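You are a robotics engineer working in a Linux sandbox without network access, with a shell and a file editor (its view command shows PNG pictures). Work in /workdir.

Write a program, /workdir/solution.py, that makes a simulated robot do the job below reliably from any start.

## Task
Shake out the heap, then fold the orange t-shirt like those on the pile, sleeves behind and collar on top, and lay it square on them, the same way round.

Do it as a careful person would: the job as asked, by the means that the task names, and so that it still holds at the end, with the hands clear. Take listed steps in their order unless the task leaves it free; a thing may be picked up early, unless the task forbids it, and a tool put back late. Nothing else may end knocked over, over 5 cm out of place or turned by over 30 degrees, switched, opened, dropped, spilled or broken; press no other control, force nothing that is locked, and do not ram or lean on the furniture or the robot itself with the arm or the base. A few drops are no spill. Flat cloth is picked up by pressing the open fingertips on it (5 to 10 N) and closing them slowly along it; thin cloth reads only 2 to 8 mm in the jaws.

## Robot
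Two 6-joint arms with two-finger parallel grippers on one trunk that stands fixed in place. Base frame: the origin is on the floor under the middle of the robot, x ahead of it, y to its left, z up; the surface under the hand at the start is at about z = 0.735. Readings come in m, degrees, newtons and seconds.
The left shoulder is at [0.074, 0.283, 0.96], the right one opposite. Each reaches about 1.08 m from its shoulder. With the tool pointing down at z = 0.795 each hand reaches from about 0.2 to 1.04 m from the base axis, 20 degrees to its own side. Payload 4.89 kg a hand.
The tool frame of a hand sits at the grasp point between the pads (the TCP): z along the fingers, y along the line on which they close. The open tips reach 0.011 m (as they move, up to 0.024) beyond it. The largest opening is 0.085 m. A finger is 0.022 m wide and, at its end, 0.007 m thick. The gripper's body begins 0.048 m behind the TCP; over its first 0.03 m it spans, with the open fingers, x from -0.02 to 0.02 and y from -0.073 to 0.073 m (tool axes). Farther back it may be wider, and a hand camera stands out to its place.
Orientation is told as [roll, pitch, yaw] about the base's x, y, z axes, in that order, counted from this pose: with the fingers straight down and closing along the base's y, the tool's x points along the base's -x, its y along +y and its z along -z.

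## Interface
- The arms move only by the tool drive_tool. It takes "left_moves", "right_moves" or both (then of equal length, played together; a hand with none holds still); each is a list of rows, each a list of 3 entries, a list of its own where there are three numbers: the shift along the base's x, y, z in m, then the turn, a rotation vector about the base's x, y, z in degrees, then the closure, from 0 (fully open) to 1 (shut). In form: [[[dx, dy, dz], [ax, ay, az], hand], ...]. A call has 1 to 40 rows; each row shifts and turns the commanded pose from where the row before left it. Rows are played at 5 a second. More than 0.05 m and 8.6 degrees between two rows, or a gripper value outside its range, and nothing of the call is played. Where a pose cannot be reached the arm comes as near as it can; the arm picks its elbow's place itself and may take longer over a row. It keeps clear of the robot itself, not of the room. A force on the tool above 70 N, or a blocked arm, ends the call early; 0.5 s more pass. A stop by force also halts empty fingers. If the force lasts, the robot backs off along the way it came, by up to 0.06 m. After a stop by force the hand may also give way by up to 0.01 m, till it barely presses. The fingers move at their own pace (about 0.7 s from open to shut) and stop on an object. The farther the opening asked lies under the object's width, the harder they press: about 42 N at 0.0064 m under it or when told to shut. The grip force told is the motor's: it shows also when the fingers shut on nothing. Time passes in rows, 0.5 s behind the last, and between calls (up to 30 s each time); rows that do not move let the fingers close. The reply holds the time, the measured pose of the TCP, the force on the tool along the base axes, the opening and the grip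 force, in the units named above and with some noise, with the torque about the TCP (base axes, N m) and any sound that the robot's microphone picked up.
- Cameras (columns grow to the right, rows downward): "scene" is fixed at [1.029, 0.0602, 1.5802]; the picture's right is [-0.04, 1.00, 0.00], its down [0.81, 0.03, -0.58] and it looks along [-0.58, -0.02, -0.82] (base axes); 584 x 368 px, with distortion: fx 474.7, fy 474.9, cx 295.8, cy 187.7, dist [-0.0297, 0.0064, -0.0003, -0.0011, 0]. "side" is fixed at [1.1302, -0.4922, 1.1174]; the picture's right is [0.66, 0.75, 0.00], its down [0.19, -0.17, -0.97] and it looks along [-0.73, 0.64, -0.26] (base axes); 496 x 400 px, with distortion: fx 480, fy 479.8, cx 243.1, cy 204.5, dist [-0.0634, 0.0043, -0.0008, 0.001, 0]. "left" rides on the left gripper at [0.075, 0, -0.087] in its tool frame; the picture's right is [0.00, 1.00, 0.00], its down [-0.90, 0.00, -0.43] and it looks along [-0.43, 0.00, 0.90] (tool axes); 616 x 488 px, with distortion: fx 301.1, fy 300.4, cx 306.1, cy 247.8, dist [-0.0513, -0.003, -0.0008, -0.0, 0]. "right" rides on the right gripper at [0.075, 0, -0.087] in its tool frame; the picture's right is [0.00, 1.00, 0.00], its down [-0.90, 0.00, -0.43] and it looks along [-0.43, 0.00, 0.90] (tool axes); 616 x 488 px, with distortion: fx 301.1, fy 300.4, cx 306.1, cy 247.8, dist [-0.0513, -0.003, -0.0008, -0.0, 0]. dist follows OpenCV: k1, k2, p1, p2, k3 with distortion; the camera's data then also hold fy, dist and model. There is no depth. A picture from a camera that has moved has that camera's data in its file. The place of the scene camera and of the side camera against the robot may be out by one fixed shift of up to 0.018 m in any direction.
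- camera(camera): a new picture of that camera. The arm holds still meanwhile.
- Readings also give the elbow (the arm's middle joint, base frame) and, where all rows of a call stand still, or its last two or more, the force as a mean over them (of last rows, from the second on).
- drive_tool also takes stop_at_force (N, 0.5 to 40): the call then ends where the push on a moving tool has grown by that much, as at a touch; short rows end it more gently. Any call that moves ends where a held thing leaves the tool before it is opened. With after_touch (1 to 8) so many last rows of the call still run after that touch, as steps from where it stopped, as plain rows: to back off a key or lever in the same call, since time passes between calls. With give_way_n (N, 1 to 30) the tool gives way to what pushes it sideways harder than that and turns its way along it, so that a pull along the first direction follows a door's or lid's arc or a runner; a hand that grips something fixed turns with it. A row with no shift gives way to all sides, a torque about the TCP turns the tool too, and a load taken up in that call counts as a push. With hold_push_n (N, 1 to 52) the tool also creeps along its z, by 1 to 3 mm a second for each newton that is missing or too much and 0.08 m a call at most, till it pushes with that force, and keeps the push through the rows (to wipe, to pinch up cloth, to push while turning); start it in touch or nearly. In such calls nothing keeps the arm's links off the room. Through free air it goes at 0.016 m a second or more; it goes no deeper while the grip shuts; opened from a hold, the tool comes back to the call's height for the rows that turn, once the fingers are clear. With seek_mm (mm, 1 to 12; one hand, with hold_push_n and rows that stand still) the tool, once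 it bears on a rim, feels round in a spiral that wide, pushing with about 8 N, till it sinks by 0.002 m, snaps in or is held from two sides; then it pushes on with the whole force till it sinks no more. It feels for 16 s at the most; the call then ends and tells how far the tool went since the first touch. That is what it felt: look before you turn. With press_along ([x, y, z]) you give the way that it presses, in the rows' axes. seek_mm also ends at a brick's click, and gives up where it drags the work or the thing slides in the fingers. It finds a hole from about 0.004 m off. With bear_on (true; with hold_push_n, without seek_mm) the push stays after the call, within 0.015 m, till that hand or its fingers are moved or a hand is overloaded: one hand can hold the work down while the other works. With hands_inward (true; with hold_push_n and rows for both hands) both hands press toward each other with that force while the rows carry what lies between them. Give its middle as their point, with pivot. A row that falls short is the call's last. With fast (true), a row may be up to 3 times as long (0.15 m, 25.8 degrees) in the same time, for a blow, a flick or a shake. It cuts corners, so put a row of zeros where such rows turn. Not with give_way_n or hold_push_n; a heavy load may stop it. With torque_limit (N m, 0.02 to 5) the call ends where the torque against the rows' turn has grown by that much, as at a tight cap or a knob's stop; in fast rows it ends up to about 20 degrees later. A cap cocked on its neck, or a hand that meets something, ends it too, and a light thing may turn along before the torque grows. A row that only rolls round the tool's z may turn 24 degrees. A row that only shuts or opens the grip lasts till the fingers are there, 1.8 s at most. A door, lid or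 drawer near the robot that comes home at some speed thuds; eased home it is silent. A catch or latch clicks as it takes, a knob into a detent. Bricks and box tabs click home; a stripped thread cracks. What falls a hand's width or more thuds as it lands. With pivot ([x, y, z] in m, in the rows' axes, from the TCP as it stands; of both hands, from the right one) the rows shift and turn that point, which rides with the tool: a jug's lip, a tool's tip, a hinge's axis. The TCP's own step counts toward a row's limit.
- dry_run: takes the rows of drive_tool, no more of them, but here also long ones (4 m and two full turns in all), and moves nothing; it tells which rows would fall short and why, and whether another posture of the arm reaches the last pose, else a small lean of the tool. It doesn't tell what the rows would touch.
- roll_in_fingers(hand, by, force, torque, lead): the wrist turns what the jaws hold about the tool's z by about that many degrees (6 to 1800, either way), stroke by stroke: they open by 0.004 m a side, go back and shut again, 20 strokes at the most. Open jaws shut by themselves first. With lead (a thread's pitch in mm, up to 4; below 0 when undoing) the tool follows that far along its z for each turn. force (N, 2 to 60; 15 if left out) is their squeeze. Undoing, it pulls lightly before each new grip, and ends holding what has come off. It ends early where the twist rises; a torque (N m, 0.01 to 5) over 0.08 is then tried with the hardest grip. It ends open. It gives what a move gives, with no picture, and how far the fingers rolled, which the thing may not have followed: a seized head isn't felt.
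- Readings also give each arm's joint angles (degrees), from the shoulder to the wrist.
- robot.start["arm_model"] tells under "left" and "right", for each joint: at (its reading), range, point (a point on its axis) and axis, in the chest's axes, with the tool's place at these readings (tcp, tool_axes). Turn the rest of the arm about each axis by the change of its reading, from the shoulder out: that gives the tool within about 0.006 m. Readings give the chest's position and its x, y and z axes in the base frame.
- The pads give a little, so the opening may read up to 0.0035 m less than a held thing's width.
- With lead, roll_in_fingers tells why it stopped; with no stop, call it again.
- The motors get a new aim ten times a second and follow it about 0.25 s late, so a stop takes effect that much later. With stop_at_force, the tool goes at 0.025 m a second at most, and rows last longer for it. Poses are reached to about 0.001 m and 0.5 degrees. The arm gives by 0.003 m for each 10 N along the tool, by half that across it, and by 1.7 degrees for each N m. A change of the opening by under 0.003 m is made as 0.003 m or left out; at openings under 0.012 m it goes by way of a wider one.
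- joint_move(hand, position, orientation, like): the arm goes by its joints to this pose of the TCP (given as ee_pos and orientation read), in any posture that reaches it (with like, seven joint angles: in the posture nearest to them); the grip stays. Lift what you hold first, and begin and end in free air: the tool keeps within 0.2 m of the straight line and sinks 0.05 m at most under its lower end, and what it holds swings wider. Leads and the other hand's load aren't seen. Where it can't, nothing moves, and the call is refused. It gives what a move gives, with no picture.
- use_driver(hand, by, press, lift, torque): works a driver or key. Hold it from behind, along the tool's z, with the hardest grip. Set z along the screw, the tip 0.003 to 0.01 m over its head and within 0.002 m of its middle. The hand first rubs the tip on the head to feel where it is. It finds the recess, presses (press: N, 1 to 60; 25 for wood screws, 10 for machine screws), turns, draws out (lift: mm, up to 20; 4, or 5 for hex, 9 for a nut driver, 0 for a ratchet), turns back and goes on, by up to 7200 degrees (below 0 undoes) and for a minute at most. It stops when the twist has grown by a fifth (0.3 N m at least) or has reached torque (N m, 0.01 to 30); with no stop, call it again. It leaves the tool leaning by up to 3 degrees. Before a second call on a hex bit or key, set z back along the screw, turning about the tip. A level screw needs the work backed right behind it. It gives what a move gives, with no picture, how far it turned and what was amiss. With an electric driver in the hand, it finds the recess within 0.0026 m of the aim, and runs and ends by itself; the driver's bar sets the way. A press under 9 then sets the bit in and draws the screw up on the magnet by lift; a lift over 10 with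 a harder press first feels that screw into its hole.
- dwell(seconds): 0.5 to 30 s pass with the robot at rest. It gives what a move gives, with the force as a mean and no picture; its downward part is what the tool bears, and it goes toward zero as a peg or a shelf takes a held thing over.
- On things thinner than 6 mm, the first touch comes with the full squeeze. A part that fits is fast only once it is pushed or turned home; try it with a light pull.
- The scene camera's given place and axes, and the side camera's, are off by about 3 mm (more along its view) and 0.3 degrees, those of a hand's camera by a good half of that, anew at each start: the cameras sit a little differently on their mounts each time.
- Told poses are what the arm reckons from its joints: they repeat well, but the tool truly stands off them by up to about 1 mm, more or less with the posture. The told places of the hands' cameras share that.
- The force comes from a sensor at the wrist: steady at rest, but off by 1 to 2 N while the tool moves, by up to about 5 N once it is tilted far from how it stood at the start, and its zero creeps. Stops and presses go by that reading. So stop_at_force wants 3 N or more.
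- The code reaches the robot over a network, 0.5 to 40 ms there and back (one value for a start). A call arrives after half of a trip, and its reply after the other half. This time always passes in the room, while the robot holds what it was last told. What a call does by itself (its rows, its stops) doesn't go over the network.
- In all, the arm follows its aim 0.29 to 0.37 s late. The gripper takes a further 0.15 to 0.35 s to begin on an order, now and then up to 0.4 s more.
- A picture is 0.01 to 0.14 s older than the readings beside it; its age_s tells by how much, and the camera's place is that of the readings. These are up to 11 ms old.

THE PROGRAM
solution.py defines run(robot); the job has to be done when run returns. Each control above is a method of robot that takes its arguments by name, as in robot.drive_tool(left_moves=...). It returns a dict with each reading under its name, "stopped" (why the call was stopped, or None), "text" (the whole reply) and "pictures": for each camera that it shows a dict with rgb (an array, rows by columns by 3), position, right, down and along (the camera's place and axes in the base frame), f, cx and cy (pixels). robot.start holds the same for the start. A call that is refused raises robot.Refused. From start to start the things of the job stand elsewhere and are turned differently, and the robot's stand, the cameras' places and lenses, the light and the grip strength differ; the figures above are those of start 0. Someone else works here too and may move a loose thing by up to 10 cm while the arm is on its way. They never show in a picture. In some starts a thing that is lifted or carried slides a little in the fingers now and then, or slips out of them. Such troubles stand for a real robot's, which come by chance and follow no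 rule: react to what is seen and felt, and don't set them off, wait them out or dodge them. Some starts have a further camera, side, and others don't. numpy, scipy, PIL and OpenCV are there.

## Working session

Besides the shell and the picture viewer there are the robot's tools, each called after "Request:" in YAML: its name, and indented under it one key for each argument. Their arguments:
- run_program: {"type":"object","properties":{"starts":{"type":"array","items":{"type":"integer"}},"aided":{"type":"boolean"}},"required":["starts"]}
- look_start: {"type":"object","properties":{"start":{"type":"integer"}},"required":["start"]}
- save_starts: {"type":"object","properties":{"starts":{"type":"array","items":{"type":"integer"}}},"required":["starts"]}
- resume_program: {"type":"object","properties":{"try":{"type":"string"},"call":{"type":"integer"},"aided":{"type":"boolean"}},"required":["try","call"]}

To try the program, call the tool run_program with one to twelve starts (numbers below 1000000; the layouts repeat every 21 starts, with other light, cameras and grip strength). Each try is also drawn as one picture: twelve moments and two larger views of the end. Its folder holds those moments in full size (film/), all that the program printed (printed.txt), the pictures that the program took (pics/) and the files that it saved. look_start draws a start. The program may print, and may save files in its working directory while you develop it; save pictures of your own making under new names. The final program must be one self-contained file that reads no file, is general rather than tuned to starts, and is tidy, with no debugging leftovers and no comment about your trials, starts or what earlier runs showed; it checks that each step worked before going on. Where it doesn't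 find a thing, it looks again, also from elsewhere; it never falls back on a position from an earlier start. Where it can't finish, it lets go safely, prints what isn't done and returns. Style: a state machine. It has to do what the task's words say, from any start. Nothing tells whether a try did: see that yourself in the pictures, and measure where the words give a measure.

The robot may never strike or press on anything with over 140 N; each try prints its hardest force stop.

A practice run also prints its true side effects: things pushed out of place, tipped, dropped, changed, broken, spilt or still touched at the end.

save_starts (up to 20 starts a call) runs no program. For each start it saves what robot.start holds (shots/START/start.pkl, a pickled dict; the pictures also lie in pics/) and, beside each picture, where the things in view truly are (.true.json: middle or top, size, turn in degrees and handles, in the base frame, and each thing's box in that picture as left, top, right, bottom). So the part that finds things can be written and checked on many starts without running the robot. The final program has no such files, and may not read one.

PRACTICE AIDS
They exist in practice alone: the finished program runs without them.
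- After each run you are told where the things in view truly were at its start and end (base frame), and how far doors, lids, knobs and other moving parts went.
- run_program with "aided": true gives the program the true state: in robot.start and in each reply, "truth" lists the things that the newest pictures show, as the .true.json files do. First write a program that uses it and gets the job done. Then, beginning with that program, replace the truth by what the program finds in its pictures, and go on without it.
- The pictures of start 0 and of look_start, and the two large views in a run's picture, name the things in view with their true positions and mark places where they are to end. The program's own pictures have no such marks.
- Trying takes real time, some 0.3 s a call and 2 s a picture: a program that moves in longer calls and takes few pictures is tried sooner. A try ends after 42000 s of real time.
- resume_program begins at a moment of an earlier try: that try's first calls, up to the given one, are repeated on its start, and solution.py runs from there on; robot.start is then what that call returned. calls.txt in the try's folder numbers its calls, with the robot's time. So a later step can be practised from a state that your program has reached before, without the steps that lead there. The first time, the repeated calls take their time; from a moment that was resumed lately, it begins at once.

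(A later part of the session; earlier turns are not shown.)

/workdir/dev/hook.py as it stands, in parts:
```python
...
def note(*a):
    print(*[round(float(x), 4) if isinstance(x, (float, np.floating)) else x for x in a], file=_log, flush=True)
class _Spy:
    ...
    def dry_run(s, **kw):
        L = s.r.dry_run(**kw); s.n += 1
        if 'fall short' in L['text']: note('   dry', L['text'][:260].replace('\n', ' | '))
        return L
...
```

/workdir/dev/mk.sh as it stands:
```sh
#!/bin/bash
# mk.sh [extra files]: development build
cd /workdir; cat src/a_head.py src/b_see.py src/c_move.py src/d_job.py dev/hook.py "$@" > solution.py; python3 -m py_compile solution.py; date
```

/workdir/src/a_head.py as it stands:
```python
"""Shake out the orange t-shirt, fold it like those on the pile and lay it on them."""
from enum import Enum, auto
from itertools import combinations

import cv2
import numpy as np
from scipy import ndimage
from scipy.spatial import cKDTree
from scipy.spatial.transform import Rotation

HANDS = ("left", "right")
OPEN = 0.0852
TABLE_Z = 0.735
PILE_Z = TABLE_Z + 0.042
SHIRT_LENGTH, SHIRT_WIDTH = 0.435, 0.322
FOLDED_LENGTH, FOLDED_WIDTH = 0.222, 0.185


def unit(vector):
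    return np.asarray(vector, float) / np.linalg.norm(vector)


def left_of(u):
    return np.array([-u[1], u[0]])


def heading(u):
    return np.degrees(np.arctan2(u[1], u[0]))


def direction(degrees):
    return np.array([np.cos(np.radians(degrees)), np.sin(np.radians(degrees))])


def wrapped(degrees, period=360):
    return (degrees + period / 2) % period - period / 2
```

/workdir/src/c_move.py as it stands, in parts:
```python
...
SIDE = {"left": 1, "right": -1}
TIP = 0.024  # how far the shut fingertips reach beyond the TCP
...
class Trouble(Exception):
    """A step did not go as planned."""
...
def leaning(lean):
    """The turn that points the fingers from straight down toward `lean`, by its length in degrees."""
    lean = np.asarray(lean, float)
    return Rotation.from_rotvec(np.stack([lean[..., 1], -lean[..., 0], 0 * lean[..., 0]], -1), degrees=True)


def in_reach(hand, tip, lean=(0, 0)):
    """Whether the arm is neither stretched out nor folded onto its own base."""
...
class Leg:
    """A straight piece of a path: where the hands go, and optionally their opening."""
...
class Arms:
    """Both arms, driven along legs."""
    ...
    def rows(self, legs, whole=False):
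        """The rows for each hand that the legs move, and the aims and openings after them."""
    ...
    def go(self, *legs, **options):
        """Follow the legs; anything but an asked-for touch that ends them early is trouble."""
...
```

View /workdir/dev/o1.png

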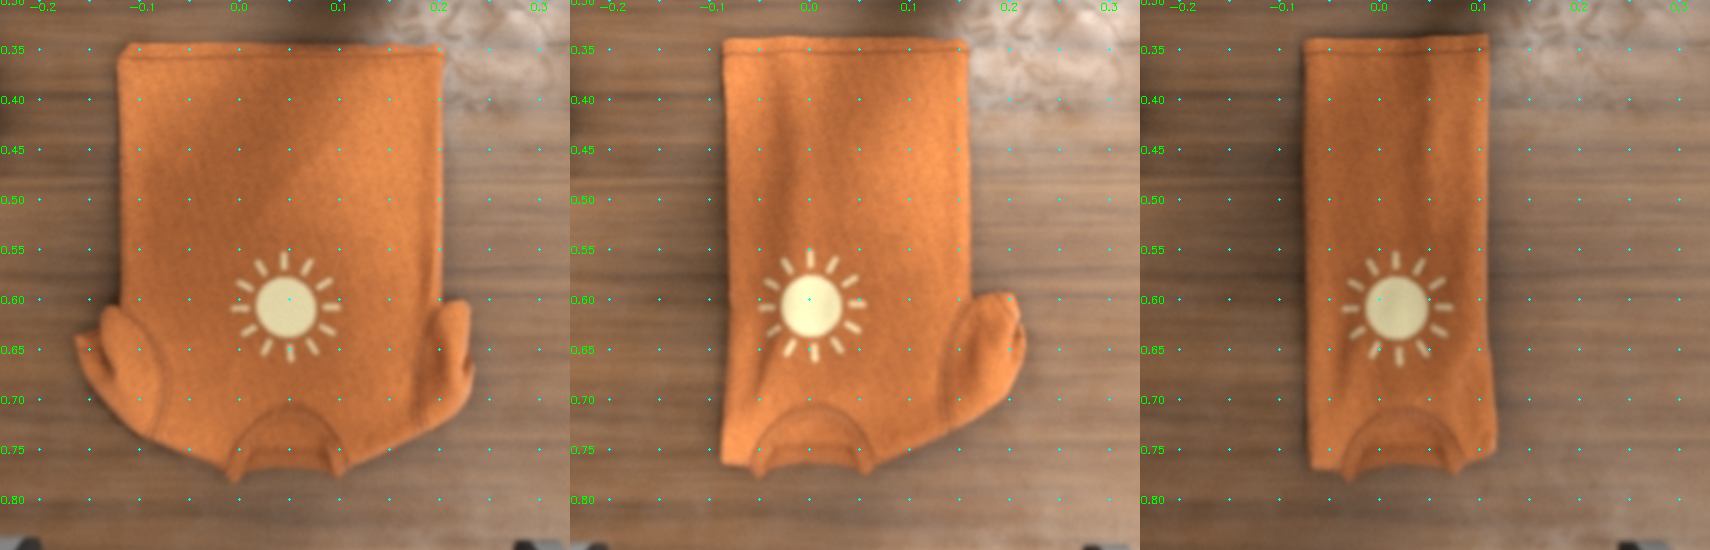

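View /workdir/dev/o2.png

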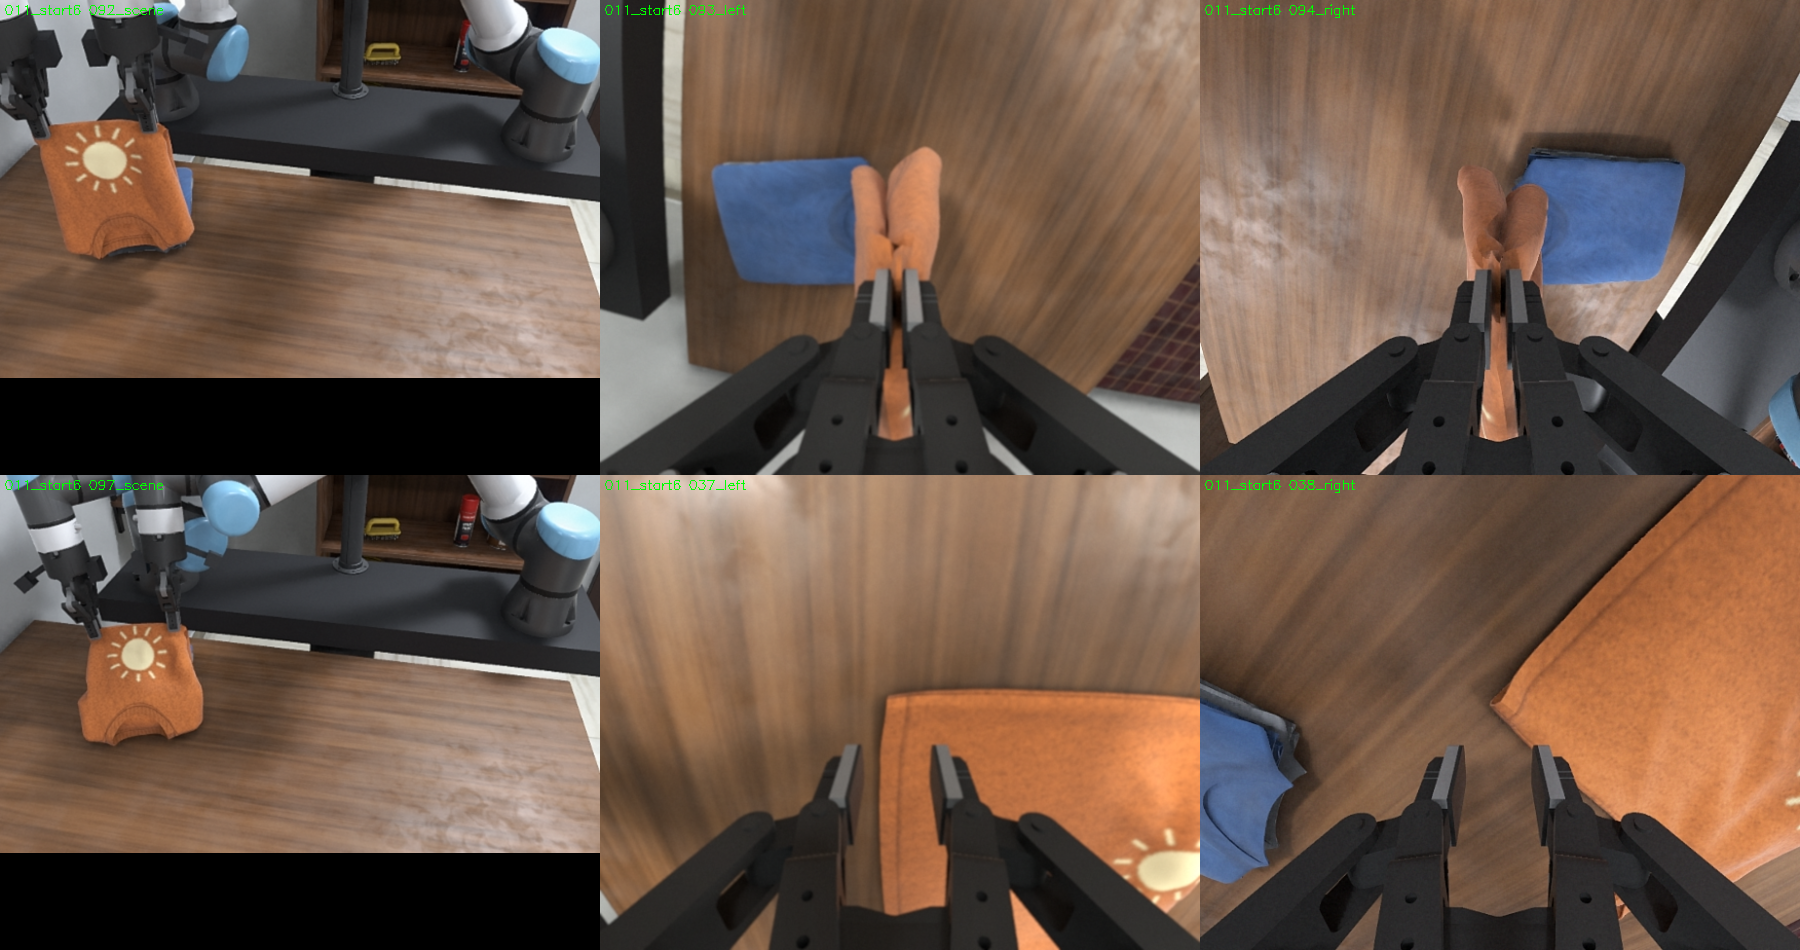

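```bash
cd /workdir; python3 - <<'E'
import json,glob
P=[]
for s in range(20):
    t=json.load(open(sorted(glob.glob(f'shots/{s}/pics/*scene.true.json'))[0]))
    t=t if isinstance(t,list) else t.get('things',t)
    b=[x for x in t if 'blue' in x['name']]; o=[x for x in t if 'orange' in x['name']]
    if s==0: print(b,o)
    if not b:
        for f in glob.glob(f'shots/{s}/pics/*.true.json'):
            t=json.load(open(f)); b=b or [x for x in t if 'blue' in x['name']]
    b=b[0]; k=[k for k in b if 'turn' in k][0]; m=[k for k in b if 'mid' in k or 'cent' in k][0]
    P.append((b[m][0],b[m][1],round((b[k]+90+180)%360-180)))
    print(s,P[-1],o and o[0][m])
open('dev/piles.py','w').write('PILES='+repr(P)+'\n')
E
```

```text
[{'name': 'folded blue t-shirt', 'centre': [0.527, -0.364, 0.766], 'size': [0.189, 0.229, 0.021], 'yaw': -86.0, 'tilt': 0, 'foot_top_z': [0.756, 0.777], 'box': [38, 163, 142, 258]}] [{'name': 'orange t-shirt', 'centre': [0.716, -0.04, 0.767], 'corners': [[0.82, 0.024, 0.738], [0.774, 0.057, 0.739], [0.595, -0.079, 0.743], [0.665, -0.135, 0.737]], 'top_z': 0.846, 'own_corners': [[0.717, 0.039, 0.736], [0.72, -0.033, 0.736], [0.614, -0.082, 0.736], [0.797, 0.009, 0.736]], 'lies_open': 0.21, 'neck': [0.687, -0.122, 0.74], 'box': [194, 246, 300, 369]}]Traceback (most recent call last):
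  File "<stdin>", line 11, in <module>
IndexError: list index out of range
```

```bash
cd /workdir; python3 - <<'E'
import json,glob
P=[]
for s in range(20):
    T=[x for f in glob.glob(f'shots/{s}/pics/*.true.json') for x in json.load(open(f))]
    b=[x for x in T if 'blue' in x['name']]; o=[x for x in T if 'orange' in x['name']]
    if not b: print(s,'no pile'); continue
    b=b[0]
    P.append((s,b['centre'][0],b['centre'][1],round((b['yaw']+90+180)%360-180)))
    print(P[-1],o and o[0]['centre'])
open('dev/piles.py','w').write('PILES='+repr(P)+'\n')
E
cat > dev/e9.py <<'E'
def fingers_ok(hand, tip, turn):
    f = turn.apply([0,0,-1]); a=np.degrees(np.arccos(-f[2])); l = a*f[:2]/(np.linalg.norm(f[:2])+1e-9)
    return in_reach(hand, tip, l)
def spose(hand, spot, u, height, lay, tilt):
    tip=np.array([*spot, TABLE_Z+height])
    for l in sorted(range(-40,61,3), key=lambda l: abs(l-lay)):
        turn=leaning(l*u)*leaning(-SIDE[hand]*tilt*left_of(u))*Rotation.from_euler('z',heading(u)-SIDE[hand]*90,degrees=True)
        if fingers_ok(hand,tip,turn): return (tip+turn.apply([0,0,TIP]),turn),l
    raise Trouble('x')
def run(robot):
    arms=Arms(robot)
    arms.go(Leg({h:spose(h,np.array([0.55,SIDE[h]*0.1]),X,0.29,0,0)[0] for h in HANDS}))
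    for s,x,y,a in PILES:
        u=direction(a); c=np.array([x,y]); out=[]
        for tl in (0,12,24,36):
            row=''
            for tr in (0,12,24):
                legs=[];ls=[]
                try:
                    for al,hh,lay in ((0.115,0.24,0),(0.01,0.115,15),(-0.07,0.04,30),(-0.095,0.018,35)):
                        r={h:spose(h,c+al*u+SIDE[h]*0.078*left_of(u),u,0.042+hh,lay,t) for h,t in zip(HANDS,(tl,tr))}
                        legs.append(Leg({h:r[h][0] for h in HANDS})); ls.append([r[h][1] for h in HANDS])
                except Trouble: row+='  %-22s'%'model'; continue
                t=robot.dry_run(**{h+'_moves':m for h,m in arms.rows(legs,whole=True)[0].items()})['text']
                ok='fall short' not in t
                row+='  %-22s'%(('OK ' if ok else ('arm' if 'other arm' in t else 'bad'))+' %d,%d>%d,%d'%(*ls[0],*ls[-1]))
                if not ok: print(s,tl,tr,t[:400].replace('\n',' | '),file=open('why.txt','a'))
            out.append(row)
        note(s,x,y,a); note('\n'.join(out))
E
dev/mk.sh dev/piles.py dev/e9.py
```

```text
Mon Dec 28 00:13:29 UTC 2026Traceback (most recent call last):
  File "<stdin>", line 5, in <module>
TypeError: string indices must be integers, not 'str'
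cat: dev/piles.py: No such file or directory
```

Request:
run_program:
  starts: [6]
  aided: true

```text
start 6: the program crashed; ended at 3 s after 1 calls; force stops 0; side effects: none; picture: runs/012_start6/film.png
truly, at the start (base frame, m): orange t-shirt middle [0.52, 0.031, 0.767], its own corners (two of the hem, then the upper outer ends) [[0.523, 0.11, 0.736], [0.524, 0.037, 0.736], [0.417, -0.008, 0.736], [0.602, 0.078, 0.736]], the middle of its top edge [0.489, -0.05, 0.74], 21% lying open; folded blue t-shirt middle [0.371, -0.345, 0.766], turned -74.0 degrees; folded grey t-shirt middle [0.375, -0.345, 0.745], turned -75.0 degrees
truly, at the end (base frame, m): orange t-shirt middle [0.52, 0.031, 0.767], its own corners (two of the hem, then the upper outer ends) [[0.523, 0.11, 0.736], [0.524, 0.037, 0.736], [0.417, -0.008, 0.736], [0.602, 0.078, 0.736]], the middle of its top edge [0.489, -0.05, 0.74], 21% lying open; folded blue t-shirt middle [0.371, -0.345, 0.766], turned -74.0 degrees; folded grey t-shirt middle [0.375, -0.345, 0.745], turned -75.0 degrees
Traceback (most recent call last):
  File "solution.py", line 793, in run
    for s,x,y,a in PILES:
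                   ^^^^^
NameError: name 'PILES' is not defined. Did you mean: 'PILE'?
```

```bash
cd /workdir; cat runs/012_start6/log.txt; head -c 2500 runs/012_start6/why.txt
```

```text
head: cannot open 'runs/012_start6/why.txt' for reading: No such file or directory
```

```bash
cd /workdir; python3 - <<'E'
import json,glob
P=[]
for s in range(20):
    T=[]
    for f in glob.glob(f'shots/{s}/pics/*.true.json'):
        t=json.load(open(f)); T+= t if isinstance(t,list) else t['things']
    b=[x for x in T if 'blue' in x['name']]; o=[x for x in T if 'orange' in x['name']]
    if not b: print(s,'no pile'); continue
    b=b[0]
    P.append((s,b['centre'][0],b['centre'][1],round((b['yaw']+90+180)%360-180)))
    print(P[-1],o and o[0]['centre'])
open('dev/piles.py','w').write('PILES='+repr(P)+'\n')
E
dev/mk.sh dev/piles.py dev/e9.py
```

```text
(0, 0.527, -0.364, 4) [0.716, -0.04, 0.767]
(1, 0.414, -0.33, 22) [0.569, -0.038, 0.767]
(2, 0.358, -0.414, 8) [0.57, -0.034, 0.767]
(3, 0.452, -0.362, 5) [0.664, 0.061, 0.767]
(4, 0.433, -0.364, 17) [0.582, -0.082, 0.767]
(5, 0.441, -0.456, -27) [0.621, -0.002, 0.767]
(6, 0.371, -0.345, 16) [0.52, 0.031, 0.767]
(7, 0.591, -0.693, -14) [0.791, -0.29, 0.767]
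(8, 0.534, -0.225, 13) [0.726, 0.048, 0.767]
(9, 0.527, -0.263, -11) [0.747, 0.008, 0.767]
(10, 0.616, -0.439, 6) [0.759, -0.094, 0.767]
(11, 0.409, -0.495, 24) [0.563, -0.116, 0.767]
(12, 0.439, -0.522, 25) [0.611, -0.178, 0.767]
(13, 0.418, -0.387, 24) [0.535, -0.016, 0.767]
(14, 0.411, -0.433, -32) [0.587, 0.037, 0.767]
(15, 0.509, -0.371, -11) [0.67, -0.108, 0.767]
(16, 0.383, -0.368, 33) [0.632, 0.066, 0.767]
(17, 0.346, -0.361, -4) [0.581, 0.082, 0.767]
(18, 0.488, -0.445, 9) [0.599, 0.032, 0.767]
(19, 0.451, -0.432, 7) [0.674, -0.043, 0.767]
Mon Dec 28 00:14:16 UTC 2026
```

Request:
run_program:
  starts: [6]
  aided: true

```text
start 6: the program ran to its end; ended at 13 s after 217 calls; force stops 0; side effects: none; picture: runs/013_start6/film.png
truly, at the start (base frame, m): orange t-shirt middle [0.52, 0.031, 0.767], its own corners (two of the hem, then the upper outer ends) [[0.523, 0.11, 0.736], [0.524, 0.037, 0.736], [0.417, -0.008, 0.736], [0.602, 0.078, 0.736]], the middle of its top edge [0.489, -0.05, 0.74], 21% lying open; folded blue t-shirt middle [0.371, -0.345, 0.766], turned -74.0 degrees; folded grey t-shirt middle [0.375, -0.345, 0.745], turned -75.0 degrees
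truly, at the end (base frame, m): orange t-shirt middle [0.52, 0.031, 0.767], its own corners (two of the hem, then the upper outer ends) [[0.523, 0.11, 0.736], [0.524, 0.037, 0.736], [0.417, -0.008, 0.736], [0.602, 0.078, 0.736]], the middle of its top edge [0.489, -0.05, 0.74], 21% lying open; folded blue t-shirt middle [0.371, -0.345, 0.766], turned -74.0 degrees; folded grey t-shirt middle [0.375, -0.345, 0.745], turned -75.0 degrees
```

```bash
cd /workdir; cat runs/013_start6/log.txt; head -c 2000 runs/013_start6/why.txt
```

```text
0 0.527 -0.364 4
  arm 20,-1>35,23         arm 20,-1>35,26         arm 20,-1>35,35       
  OK  5,-1>35,23          OK  5,-1>35,26          OK  5,-1>35,35        
  OK  -1,-1>35,23         OK  -1,-1>35,26         OK  -1,-1>35,35       
  OK  -1,-1>35,23         OK  -1,-1>35,26         OK  -1,-1>35,35       
1 0.414 -0.33 22
  arm -1,-1>35,2          arm -1,-1>35,11         bad -1,-1>35,29       
  arm -1,-1>35,2          arm -1,-1>35,11         arm -1,-1>35,29       
  arm -1,-1>35,2          arm -1,-1>35,11         arm -1,-1>35,29       
  arm -1,-1>35,2          arm -1,-1>35,11         arm -1,-1>35,29       
2 0.358 -0.414 8
  arm -1,-1>35,-13        arm -1,-1>35,-4         arm -1,-1>35,8        
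  arm -1,-1>35,-13        arm -1,-1>35,-4         arm -1,-1>35,8        
  arm -1,-1>35,-13        arm -1,-1>35,-4         arm -1,-1>35,8        
  arm -1,-1>35,-13        arm -1,-1>35,-4         arm -1,-1>35,8        
3 0.452 -0.362 5
  arm 5,-1>35,5           arm 5,-1>35,8           arm 5,-1>35,17        
  arm -1,-1>35,5          arm -1,-1>35,8          arm -1,-1>35,17       
  OK  -1,-1>35,5          OK  -1,-1>35,8          OK  -1,-1>35,17       
  OK  -1,-1>35,5          OK  -1,-1>35,8          OK  -1,-1>35,17       
4 0.433 -0.364 17
  arm -1,-1>35,8          arm -1,-1>35,17         arm -1,-1>35,35       
  arm -1,-1>35,8          arm -1,-1>35,17         arm -1,-1>35,35       
  arm -1,-1>35,8          arm -1,-1>35,17         arm -1,-1>35,35       
  arm -1,-1>35,8          arm -1,-1>35,17         arm -1,-1>35,35       
5 0.441 -0.456 -27
  arm 41,-1>35,-4         arm 41,-1>35,-4         arm 41,-1>35,-4       
  OK  32,-1>35,-4         OK  32,-1>35,-4         OK  32,-1>35,-4       
  OK  26,-1>35,-4         OK  26,-1>35,-4         OK  26,-1>35,-4       
  OK  20,-1>35,-4         OK  20,-1>35,-4         OK  20,-1>35,-4       
6 0.371 -0.345 16
  arm -1,-1>35,-10        arm -1,-1>35,-4         arm -1,-1>35,8        
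  arm -1,-1>35,-10        arm -1,-1>35,-4         arm -1,-1>35,8        
  arm -1,-1>35,-10        arm -1,-1>35,-4         arm -1,-1>35,8        
  arm -1,-1>35,-10        arm -1,-1>35,-4         arm -1,-1>35,8        
7 0.591 -0.693 -14
  model                   model                   model                 
  model                   model                   model                 
  model                   model                   model                 
  model                   model                   model                 
8 0.534 -0.225 13
  OK  -1,-1>35,29         OK  -1,-1>35,32         OK  -1,-1>35,35       
  OK  -1,-1>35,29         OK  -1,-1>35,32         OK  -1,-1>35,35       
  OK  -1,-1>35,29         OK  -1,-1>35,32         OK  -1,-1>35,35       
  OK  -1,-1>35,29         OK  -1,-1>35,32         OK  -1,-1>35,35       
9 0.527 -0.263 -11
  OK  5,-1>35,23          OK  5,-1>35,17          OK  5,-1>35,14        
  OK  -1,-1>35,23         OK  -1,-1>35,17         OK  -1,-1>35,14       
  OK  -1,-1>35,23         OK  -1,-1>35,17         OK  -1,-1>35,14       
  OK  -1,-1>35,23         OK  -1,-1>35,17         OK  -1,-1>35,14       
10 0.616 -0.439 6
  model                   model                   model                 
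  OK  47,-1>35,35         OK  47,-1>35,35         OK  47,-1>35,35       
  OK  29,-1>35,35         OK  29,-1>35,35         OK  29,-1>35,35       
  OK  11,-1>35,35         OK  11,-1>35,35         OK  11,-1>35,35       
11 0.409 -0.495 24
  model                   model                   model                 
  arm -1,-1>35,35         arm -1,-1>35,35         arm -1,-1>35,35       
  arm -1,-1>35,35         arm -1,-1>35,35         arm -1,-1>35,35       
  arm -1,-1>35,35         arm -1,-1>35,35         arm -1,-1>35,35       
12 0.439 -0.522 25
  model                   model                   model                 
  model                   model                   model                 
  arm -1,-1>35,35         arm -1,-1>35,35         arm -1,-1>35,35       
  arm -1,-1>35,35         arm -1,-1>35,35         arm -1,-1>35,35       
13 0.418 -0.387 24
  arm -1,-1>35,8          arm -1,-1>35,29         arm -1,-1>35,35       
  arm -1,-1>35,8          arm -1,-1>35,29         arm -1,-1>35,35       
  arm -1,-1>35,8          arm -1,-1>35,29         arm -1,-1>35,35       
  arm -1,-1>35,8          arm -1,-1>35,29         arm -1,-1>35,35       
14 0.411 -0.433 -32
  arm 32,-1>35,-13        arm 32,-1>35,-16        OK  32,-1>35,-16      
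  OK  26,-1>35,-13        OK  26,-1>35,-16        OK  26,-1>35,-16      
  OK  20,-1>35,-13        OK  20,-1>35,-16        OK  20,-1>35,-16      
  OK  14,-1>35,-13        OK  14,-1>35,-16        OK  14,-1>35,-16      
15 0.509 -0.371 -11
  OK  23,-1>35,14         OK  23,-1>35,11         OK  23,-1>35,14       
  OK  14,-1>35,14         OK  14,-1>35,11         OK  14,-1>35,14       
  OK  5,-1>35,14          OK  5,-1>35,11          OK  5,-1>35,14        
  OK  -1,-1>35,14         OK  -1,-1>35,11         OK  -1,-1>35,14       
16 0.383 -0.368 33
  arm -1,-1>35,5          arm -1,-1>35,29         arm -1,-1>35,35       
  arm -1,-1>35,5          arm -1,-1>35,29         arm -1,-1>35,35       
  arm -1,-1>35,5          arm -1,-1>35,29         arm -1,-1>35,35       
  arm -1,-1>35,5          arm -1,-1>35,29         arm -1,-1>35,35       
17 0.346 -0.361 -4
  arm -1,-1>35,-22        arm -1,-1>35,-19        arm -1,-1>35,-16      
  arm -1,-1>35,-22        arm -1,-1>35,-19        arm -1,-1>35,-16      
  arm -1,-1>35,-22        arm -1,-1>35,-19        OK  -1,-1>35,-16      
  OK  -1,-1>35,-22        OK  -1,-1>35,-19        OK  -1,-1>35,-16      
18 0.488 -0.445 9
  arm 41,-1>35,23         arm 41,-1>35,35         arm 41,-1>35,35       
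  arm 14,-1>35,23         arm 14,-1>35,35         arm 14,-1>35,35       
  arm -1,-1>35,23         arm -1,-1>35,35         arm -1,-1>35,35       
  arm -1,-1>35,23         OK  -1,-1>35,35         bad -1,-1>35,35       
19 0.451 -0.432 7
  arm 29,-1>35,11         arm 29,-1>35,20         arm 29,-1>35,35       
  arm 5,-1>35,11          arm 5,-1>35,20          arm 5,-1>35,35        
  arm -1,-1>35,11         arm -1,-1>35,20         arm -1,-1>35,35       
  arm -1,-1>35,11         arm -1,-1>35,20         arm -1,-1>35,35       
0 0 0 left hand would fall short: row 4 (row 4: the arm would meet the other arm; short by 0.006 m and 1.0 degrees; another posture of the arm reaches the last pose)
0 0 12 left hand would fall short: row 4 (row 4: the arm would meet the other arm; short by 0.013 m and 2.0 degrees; another posture of the arm reaches the last pose)
0 0 24 left hand would fall short: row 4 (row 4: the arm would meet the other arm; short by 0.019 m and 3.0 degrees; another posture of the arm reaches the last pose)
1 0 0 left hand would fall short: row 3, 4 (row 3: the arm would meet the other arm; short by 0.073 m and 10.0 degrees; no clear posture reaches the last pose from here; it does with the tool turned by [-6.0, 14.0, 0.0] degrees about the base axes)
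1 0 12 left hand would fall short: row 3 (row 3: the arm would meet the other arm; short by 0.032 m and 4.0 degrees; no clear posture reaches the last pose from here; it does with the tool turned by [-6.0, 14.0, 0.0] degrees about the base axes) | right hand would fall short: row 3 (row 3: the arm would meet the other arm; short by 0.026 m and 1.0 degrees; another posture of the arm reaches the last pose)
1 0 24 right hand would fall short: row 3, 4 (row 3: joint 6 at its end (1 is at the shoulder); short by 0.023 m and 3.0 degrees; another posture of the arm reaches the last pose)
1 12 0 left hand would fall short: row 3, 4 (row 3: the arm would meet the other arm; short by 0.035 m and 5.0 degrees; no clear posture reaches the last pose from here; it does with the tool turned by [-4.0, 14.0, -3.0] degrees about the base axes) | right hand would fall short: row 3, 4 (row 3: the arm would meet the other arm; short by 0.018 m and 1.0 degrees; another posture of the arm reaches the last
1 12 12 left hand would fall short: row 3 (row 3: the arm would meet the other arm; short by 0.043 m and 6.0 degrees; no clear posture reaches the last pose from here; it does with the tool turned by [-4.0, 14.0, -3.0] degrees about the base axes) | ri
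```

```bash
cd /workdir; python3 - <<'E'
import pickle,numpy as np
np.set_printoptions(precision=4,suppress=True)
s=pickle.load(open('shots/6/start.pkl','rb'))
for h in ('left','right'):
    m=s['arm_model'][h]
    for k,v in m.items():
        if isinstance(v,list) and isinstance(v[0],dict):
            for j in v: print(h,j)
        else: print(h,k,v)
print(s['chest position'],s['right_elbow'],s['right_ee_pos'])
E
grep -o "row [0-9]: [a-z0-9 ]*" runs/013_start6/why.txt | sort | uniq -c | sort -rn
```

```text
left at [6.6, 8.88, 0.0, 91.69, 100.6, 89.91, 6.61]
left range [[-170.0, 170.0], [-95.0, 112.0], [0.0, 0.0], [2.0, 164.0], [-66.0, 273.0], [-170.0, 170.0], [-175.0, 175.0]]
left point [[0.06, 0.42, 0.0], [0.0441, 0.2829, 0.0], [0.0441, 0.2829, 0.0], [0.1244, 0.4055, 0.4199], [0.5071, 0.3612, 0.348], [0.4925, 0.235, 0.348], [0.5919, 0.2234, 0.2481]]
left axis [[0.0, 0.0, -1.0], [0.115, 0.9934, 0.0], [0.0, 0.0, 0.0], [0.115, 0.9934, 0.0], [-0.115, -0.9934, 0.0], [0.9934, -0.115, 0.0005], [-0.0004, 0.0016, 1.0]]
left slides [False, False, False, False, False, False, False]
left tcp [0.592, 0.2231, 0.106]
left tool_axes [[-1.0, -0.0001, -0.0004], [-0.0001, 1.0, -0.0016], [0.0004, -0.0016, -1.0]]
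right at [2.38, 1.76, 0.0, 101.07, 102.82, 90.0, 2.41]
right range [[-170.0, 170.0], [-95.0, 112.0], [0.0, 0.0], [2.0, 164.0], [-66.0, 273.0], [-170.0, 170.0], [-175.0, 175.0]]
right point [[0.06, -0.42, 0.0], [0.0543, -0.2821, 0.0], [0.0543, -0.2821, 0.0], [0.0727, -0.4125, 0.4248], [0.4546, -0.3966, 0.3378], [0.4494, -0.2697, 0.3378], [0.5493, -0.2656, 0.2378]]
right axis [[0.0, 0.0, 1.0], [-0.0415, 0.9991, 0.0], [0.0, 0.0, 0.0], [-0.0415, 0.9991, 0.0], [0.0415, -0.9991, 0.0], [-0.9991, -0.0415, 0.0001], [-0.0001, 0.0, -1.0]]
right slides [False, False, False, False, False, False, False]
right tcp [0.5493, -0.2655, 0.0957]
right tool_axes [[-1.0, 0.0006, 0.0001], [0.0006, 1.0, 0.0], [-0.0001, 0.0, -1.0]]
[-0.0001, 0.0, 0.9602] [0.073, -0.412, 1.3849] [0.5493, -0.2657, 1.0558]
    165 row 3: the arm would meet the other arm
     23 row 3: joint 6 at its end 
     21 row 4: the arm would meet the other arm
      4 row 4: joint 6 at its end 
      2 row 2: the arm would meet the other arm
```

```bash
cd /workdir; python3 - <<'E'
s=open('dev/e9.py').read()
s=s[:s.index('def run(')].replace("range(-40,61,3)","range(-40,61,2)")+'''
def run(robot):
    arms=Arms(robot)
    arms.go(Leg({h:spose(h,np.array([0.55,SIDE[h]*0.1]),X,0.29,0,0)[0] for h in HANDS}))
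    for s,x,y,a in PILES:
        if s in (7,8,9,15): continue
        u=direction(a); c=np.array([x,y]); row=''
        for L in (16,0,-16):
            row+=' |'
            for tl,tr in ((0,0),(12,0),(12,12),(24,0),(24,12),(36,12)):
                legs=[];ls=[]
                try:
                    for al,hh,lay in ((0.115,0.24,0),(0.01,0.115,L/2),(-0.10,0.02,L)):
                        r={h:spose(h,c+al*u+SIDE[h]*0.078*left_of(u),u,0.042+hh,lay,t) for h,t in zip(HANDS,(tl,tr))}
                        legs.append(Leg({h:r[h][0] for h in HANDS})); ls.append([r[h][1] for h in HANDS])
                except Trouble: row+='  --  '; continue
                t=robot.dry_run(**{h+'_moves':m for h,m in arms.rows(legs,whole=True)[0].items()})['text']
                ok='fall short' not in t
                row+='%6s'%('%d'%ls[-1][1] if ok else ('arm' if 'other arm' in t else 'j6' if 'joint 6' in t else 'bad')+t[t.index('short: row')+11])
                if not ok: print(s,L,tl,tr,t[:400].replace('\\n',' | '),file=open('why.txt','a'))
        note('%2d %.2f %.2f %3d'%(s,x,y,a),row)
'''
open('dev/e9.py','w').write(s)
E
dev/mk.sh dev/piles.py dev/e9.py
```

```text
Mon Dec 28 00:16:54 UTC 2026
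```

Request:
run_program:
  starts: [6]
  aided: true

```text
start 6: the program ran to its end; ended at 15 s after 274 calls; force stops 0; side effects: none; picture: runs/014_start6/film.png
truly, at the start (base frame, m): orange t-shirt middle [0.52, 0.031, 0.767], its own corners (two of the hem, then the upper outer ends) [[0.523, 0.11, 0.736], [0.524, 0.037, 0.736], [0.417, -0.008, 0.736], [0.602, 0.078, 0.736]], the middle of its top edge [0.489, -0.05, 0.74], 21% lying open; folded blue t-shirt middle [0.371, -0.345, 0.766], turned -74.0 degrees; folded grey t-shirt middle [0.375, -0.345, 0.745], turned -75.0 degrees
truly, at the end (base frame, m): orange t-shirt middle [0.52, 0.031, 0.767], its own corners (two of the hem, then the upper outer ends) [[0.523, 0.11, 0.736], [0.524, 0.037, 0.736], [0.417, -0.008, 0.736], [0.602, 0.078, 0.736]], the middle of its top edge [0.489, -0.05, 0.74], 21% lying open; folded blue t-shirt middle [0.371, -0.345, 0.766], turned -74.0 degrees; folded grey t-shirt middle [0.375, -0.345, 0.745], turned -75.0 degrees
solution.py:783: RuntimeWarning: invalid value encountered in arccos
  f = turn.apply([0,0,-1]); a=np.degrees(np.arccos(-f[2])); l = a*f[:2]/(np.linalg.norm(f[:2])+1e-9)
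```

```bash
cd /workdir; cat runs/014_start6/log.txt
```

```text
 0 0.53 -0.36   4  |    16    16    16    16    16    16 |    -2    -2     0    -2     0     0 |   -16   -16   -16   -16   -16   -16
 1 0.41 -0.33  22  |  arm3  arm3  arm3  arm3  arm3    12 |     0     0     0     0     0     0 |   -16   -16   -16   -16   -16   -16
 2 0.36 -0.41   8  |  arm3  arm3  arm3  arm3  arm3  arm3 |  arm3  arm3  arm3  arm3  arm3  arm3 |  arm3  arm3   -16  arm3   -16   -16
 3 0.45 -0.36   5  |     4     4     8     4     8     8 |     0     0     0     0     0     0 |   -16   -16   -16   -16   -16   -16
 4 0.43 -0.36  17  |  arm3  arm3  arm3  arm3  arm3    16 |     0     0     0     0     0     0 |   -16   -16   -16   -16   -16   -16
 5 0.44 -0.46 -27  |    -4    -4    -6    -4    -6    -6 |    -4    -4    -6    -4    -6    -6 |   -16   -16   -16   -16   -16   -16
 6 0.37 -0.34  16  |  arm3  arm3  arm3  arm3  arm3  arm3 |  arm3  arm3  arm3  arm3  arm3    -4 |   -16   -16   -16   -16   -16   -16
10 0.62 -0.44   6  |  --      16    16    16    16    16 |  --       0     0     0     0     0 |  --     -16   -16   -16   -16   -16
11 0.41 -0.49  24  |  --    arm3  arm3  arm3  arm3  arm3 |  --    arm3  arm3  arm3  arm3  arm3 |  --     -16  arm3  arm3  arm3  arm3
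12 0.44 -0.52  25  |  --    --    --    arm3  arm3  arm3 |  --    --    --    arm3  arm3  arm3 |  --    --    --     -16   -16   -16
13 0.42 -0.39  24  |  arm3  arm3    16  arm3  arm3  arm3 |  arm3     0  arm3  arm3  arm3  arm3 |   -16   -16   -16   -16   -16   -16
14 0.41 -0.43 -32  |   -12   -12   -16   -12   -16   -16 |   -12   -12   -16   -12   -16   -16 |   -16   -16   -16   -16   -16   -16
16 0.38 -0.37  33  |  arm3  arm3  arm3  arm3  arm3  arm3 |  arm3  arm3  arm3  arm3  arm3  arm3 |   -16   -16   -16   -16  arm3  arm3
17 0.35 -0.36  -4  |  arm3  arm3  arm3  arm3  arm3   -20 |  arm3  arm3  arm3   -22   -20   -20 |   -22   -22   -20   -22   -20   -20
18 0.49 -0.45   9  |  arm3  arm3  arm3    16    16    16 |     0     0     0     0     0     0 |   -16   -16   -16   -16   -16   -16
19 0.45 -0.43   7  |  arm3  arm3  arm3  arm3  arm3    16 |    -2    -2     0    -2     0     0 |   -16   -16   -16   -16   -16   -16
```

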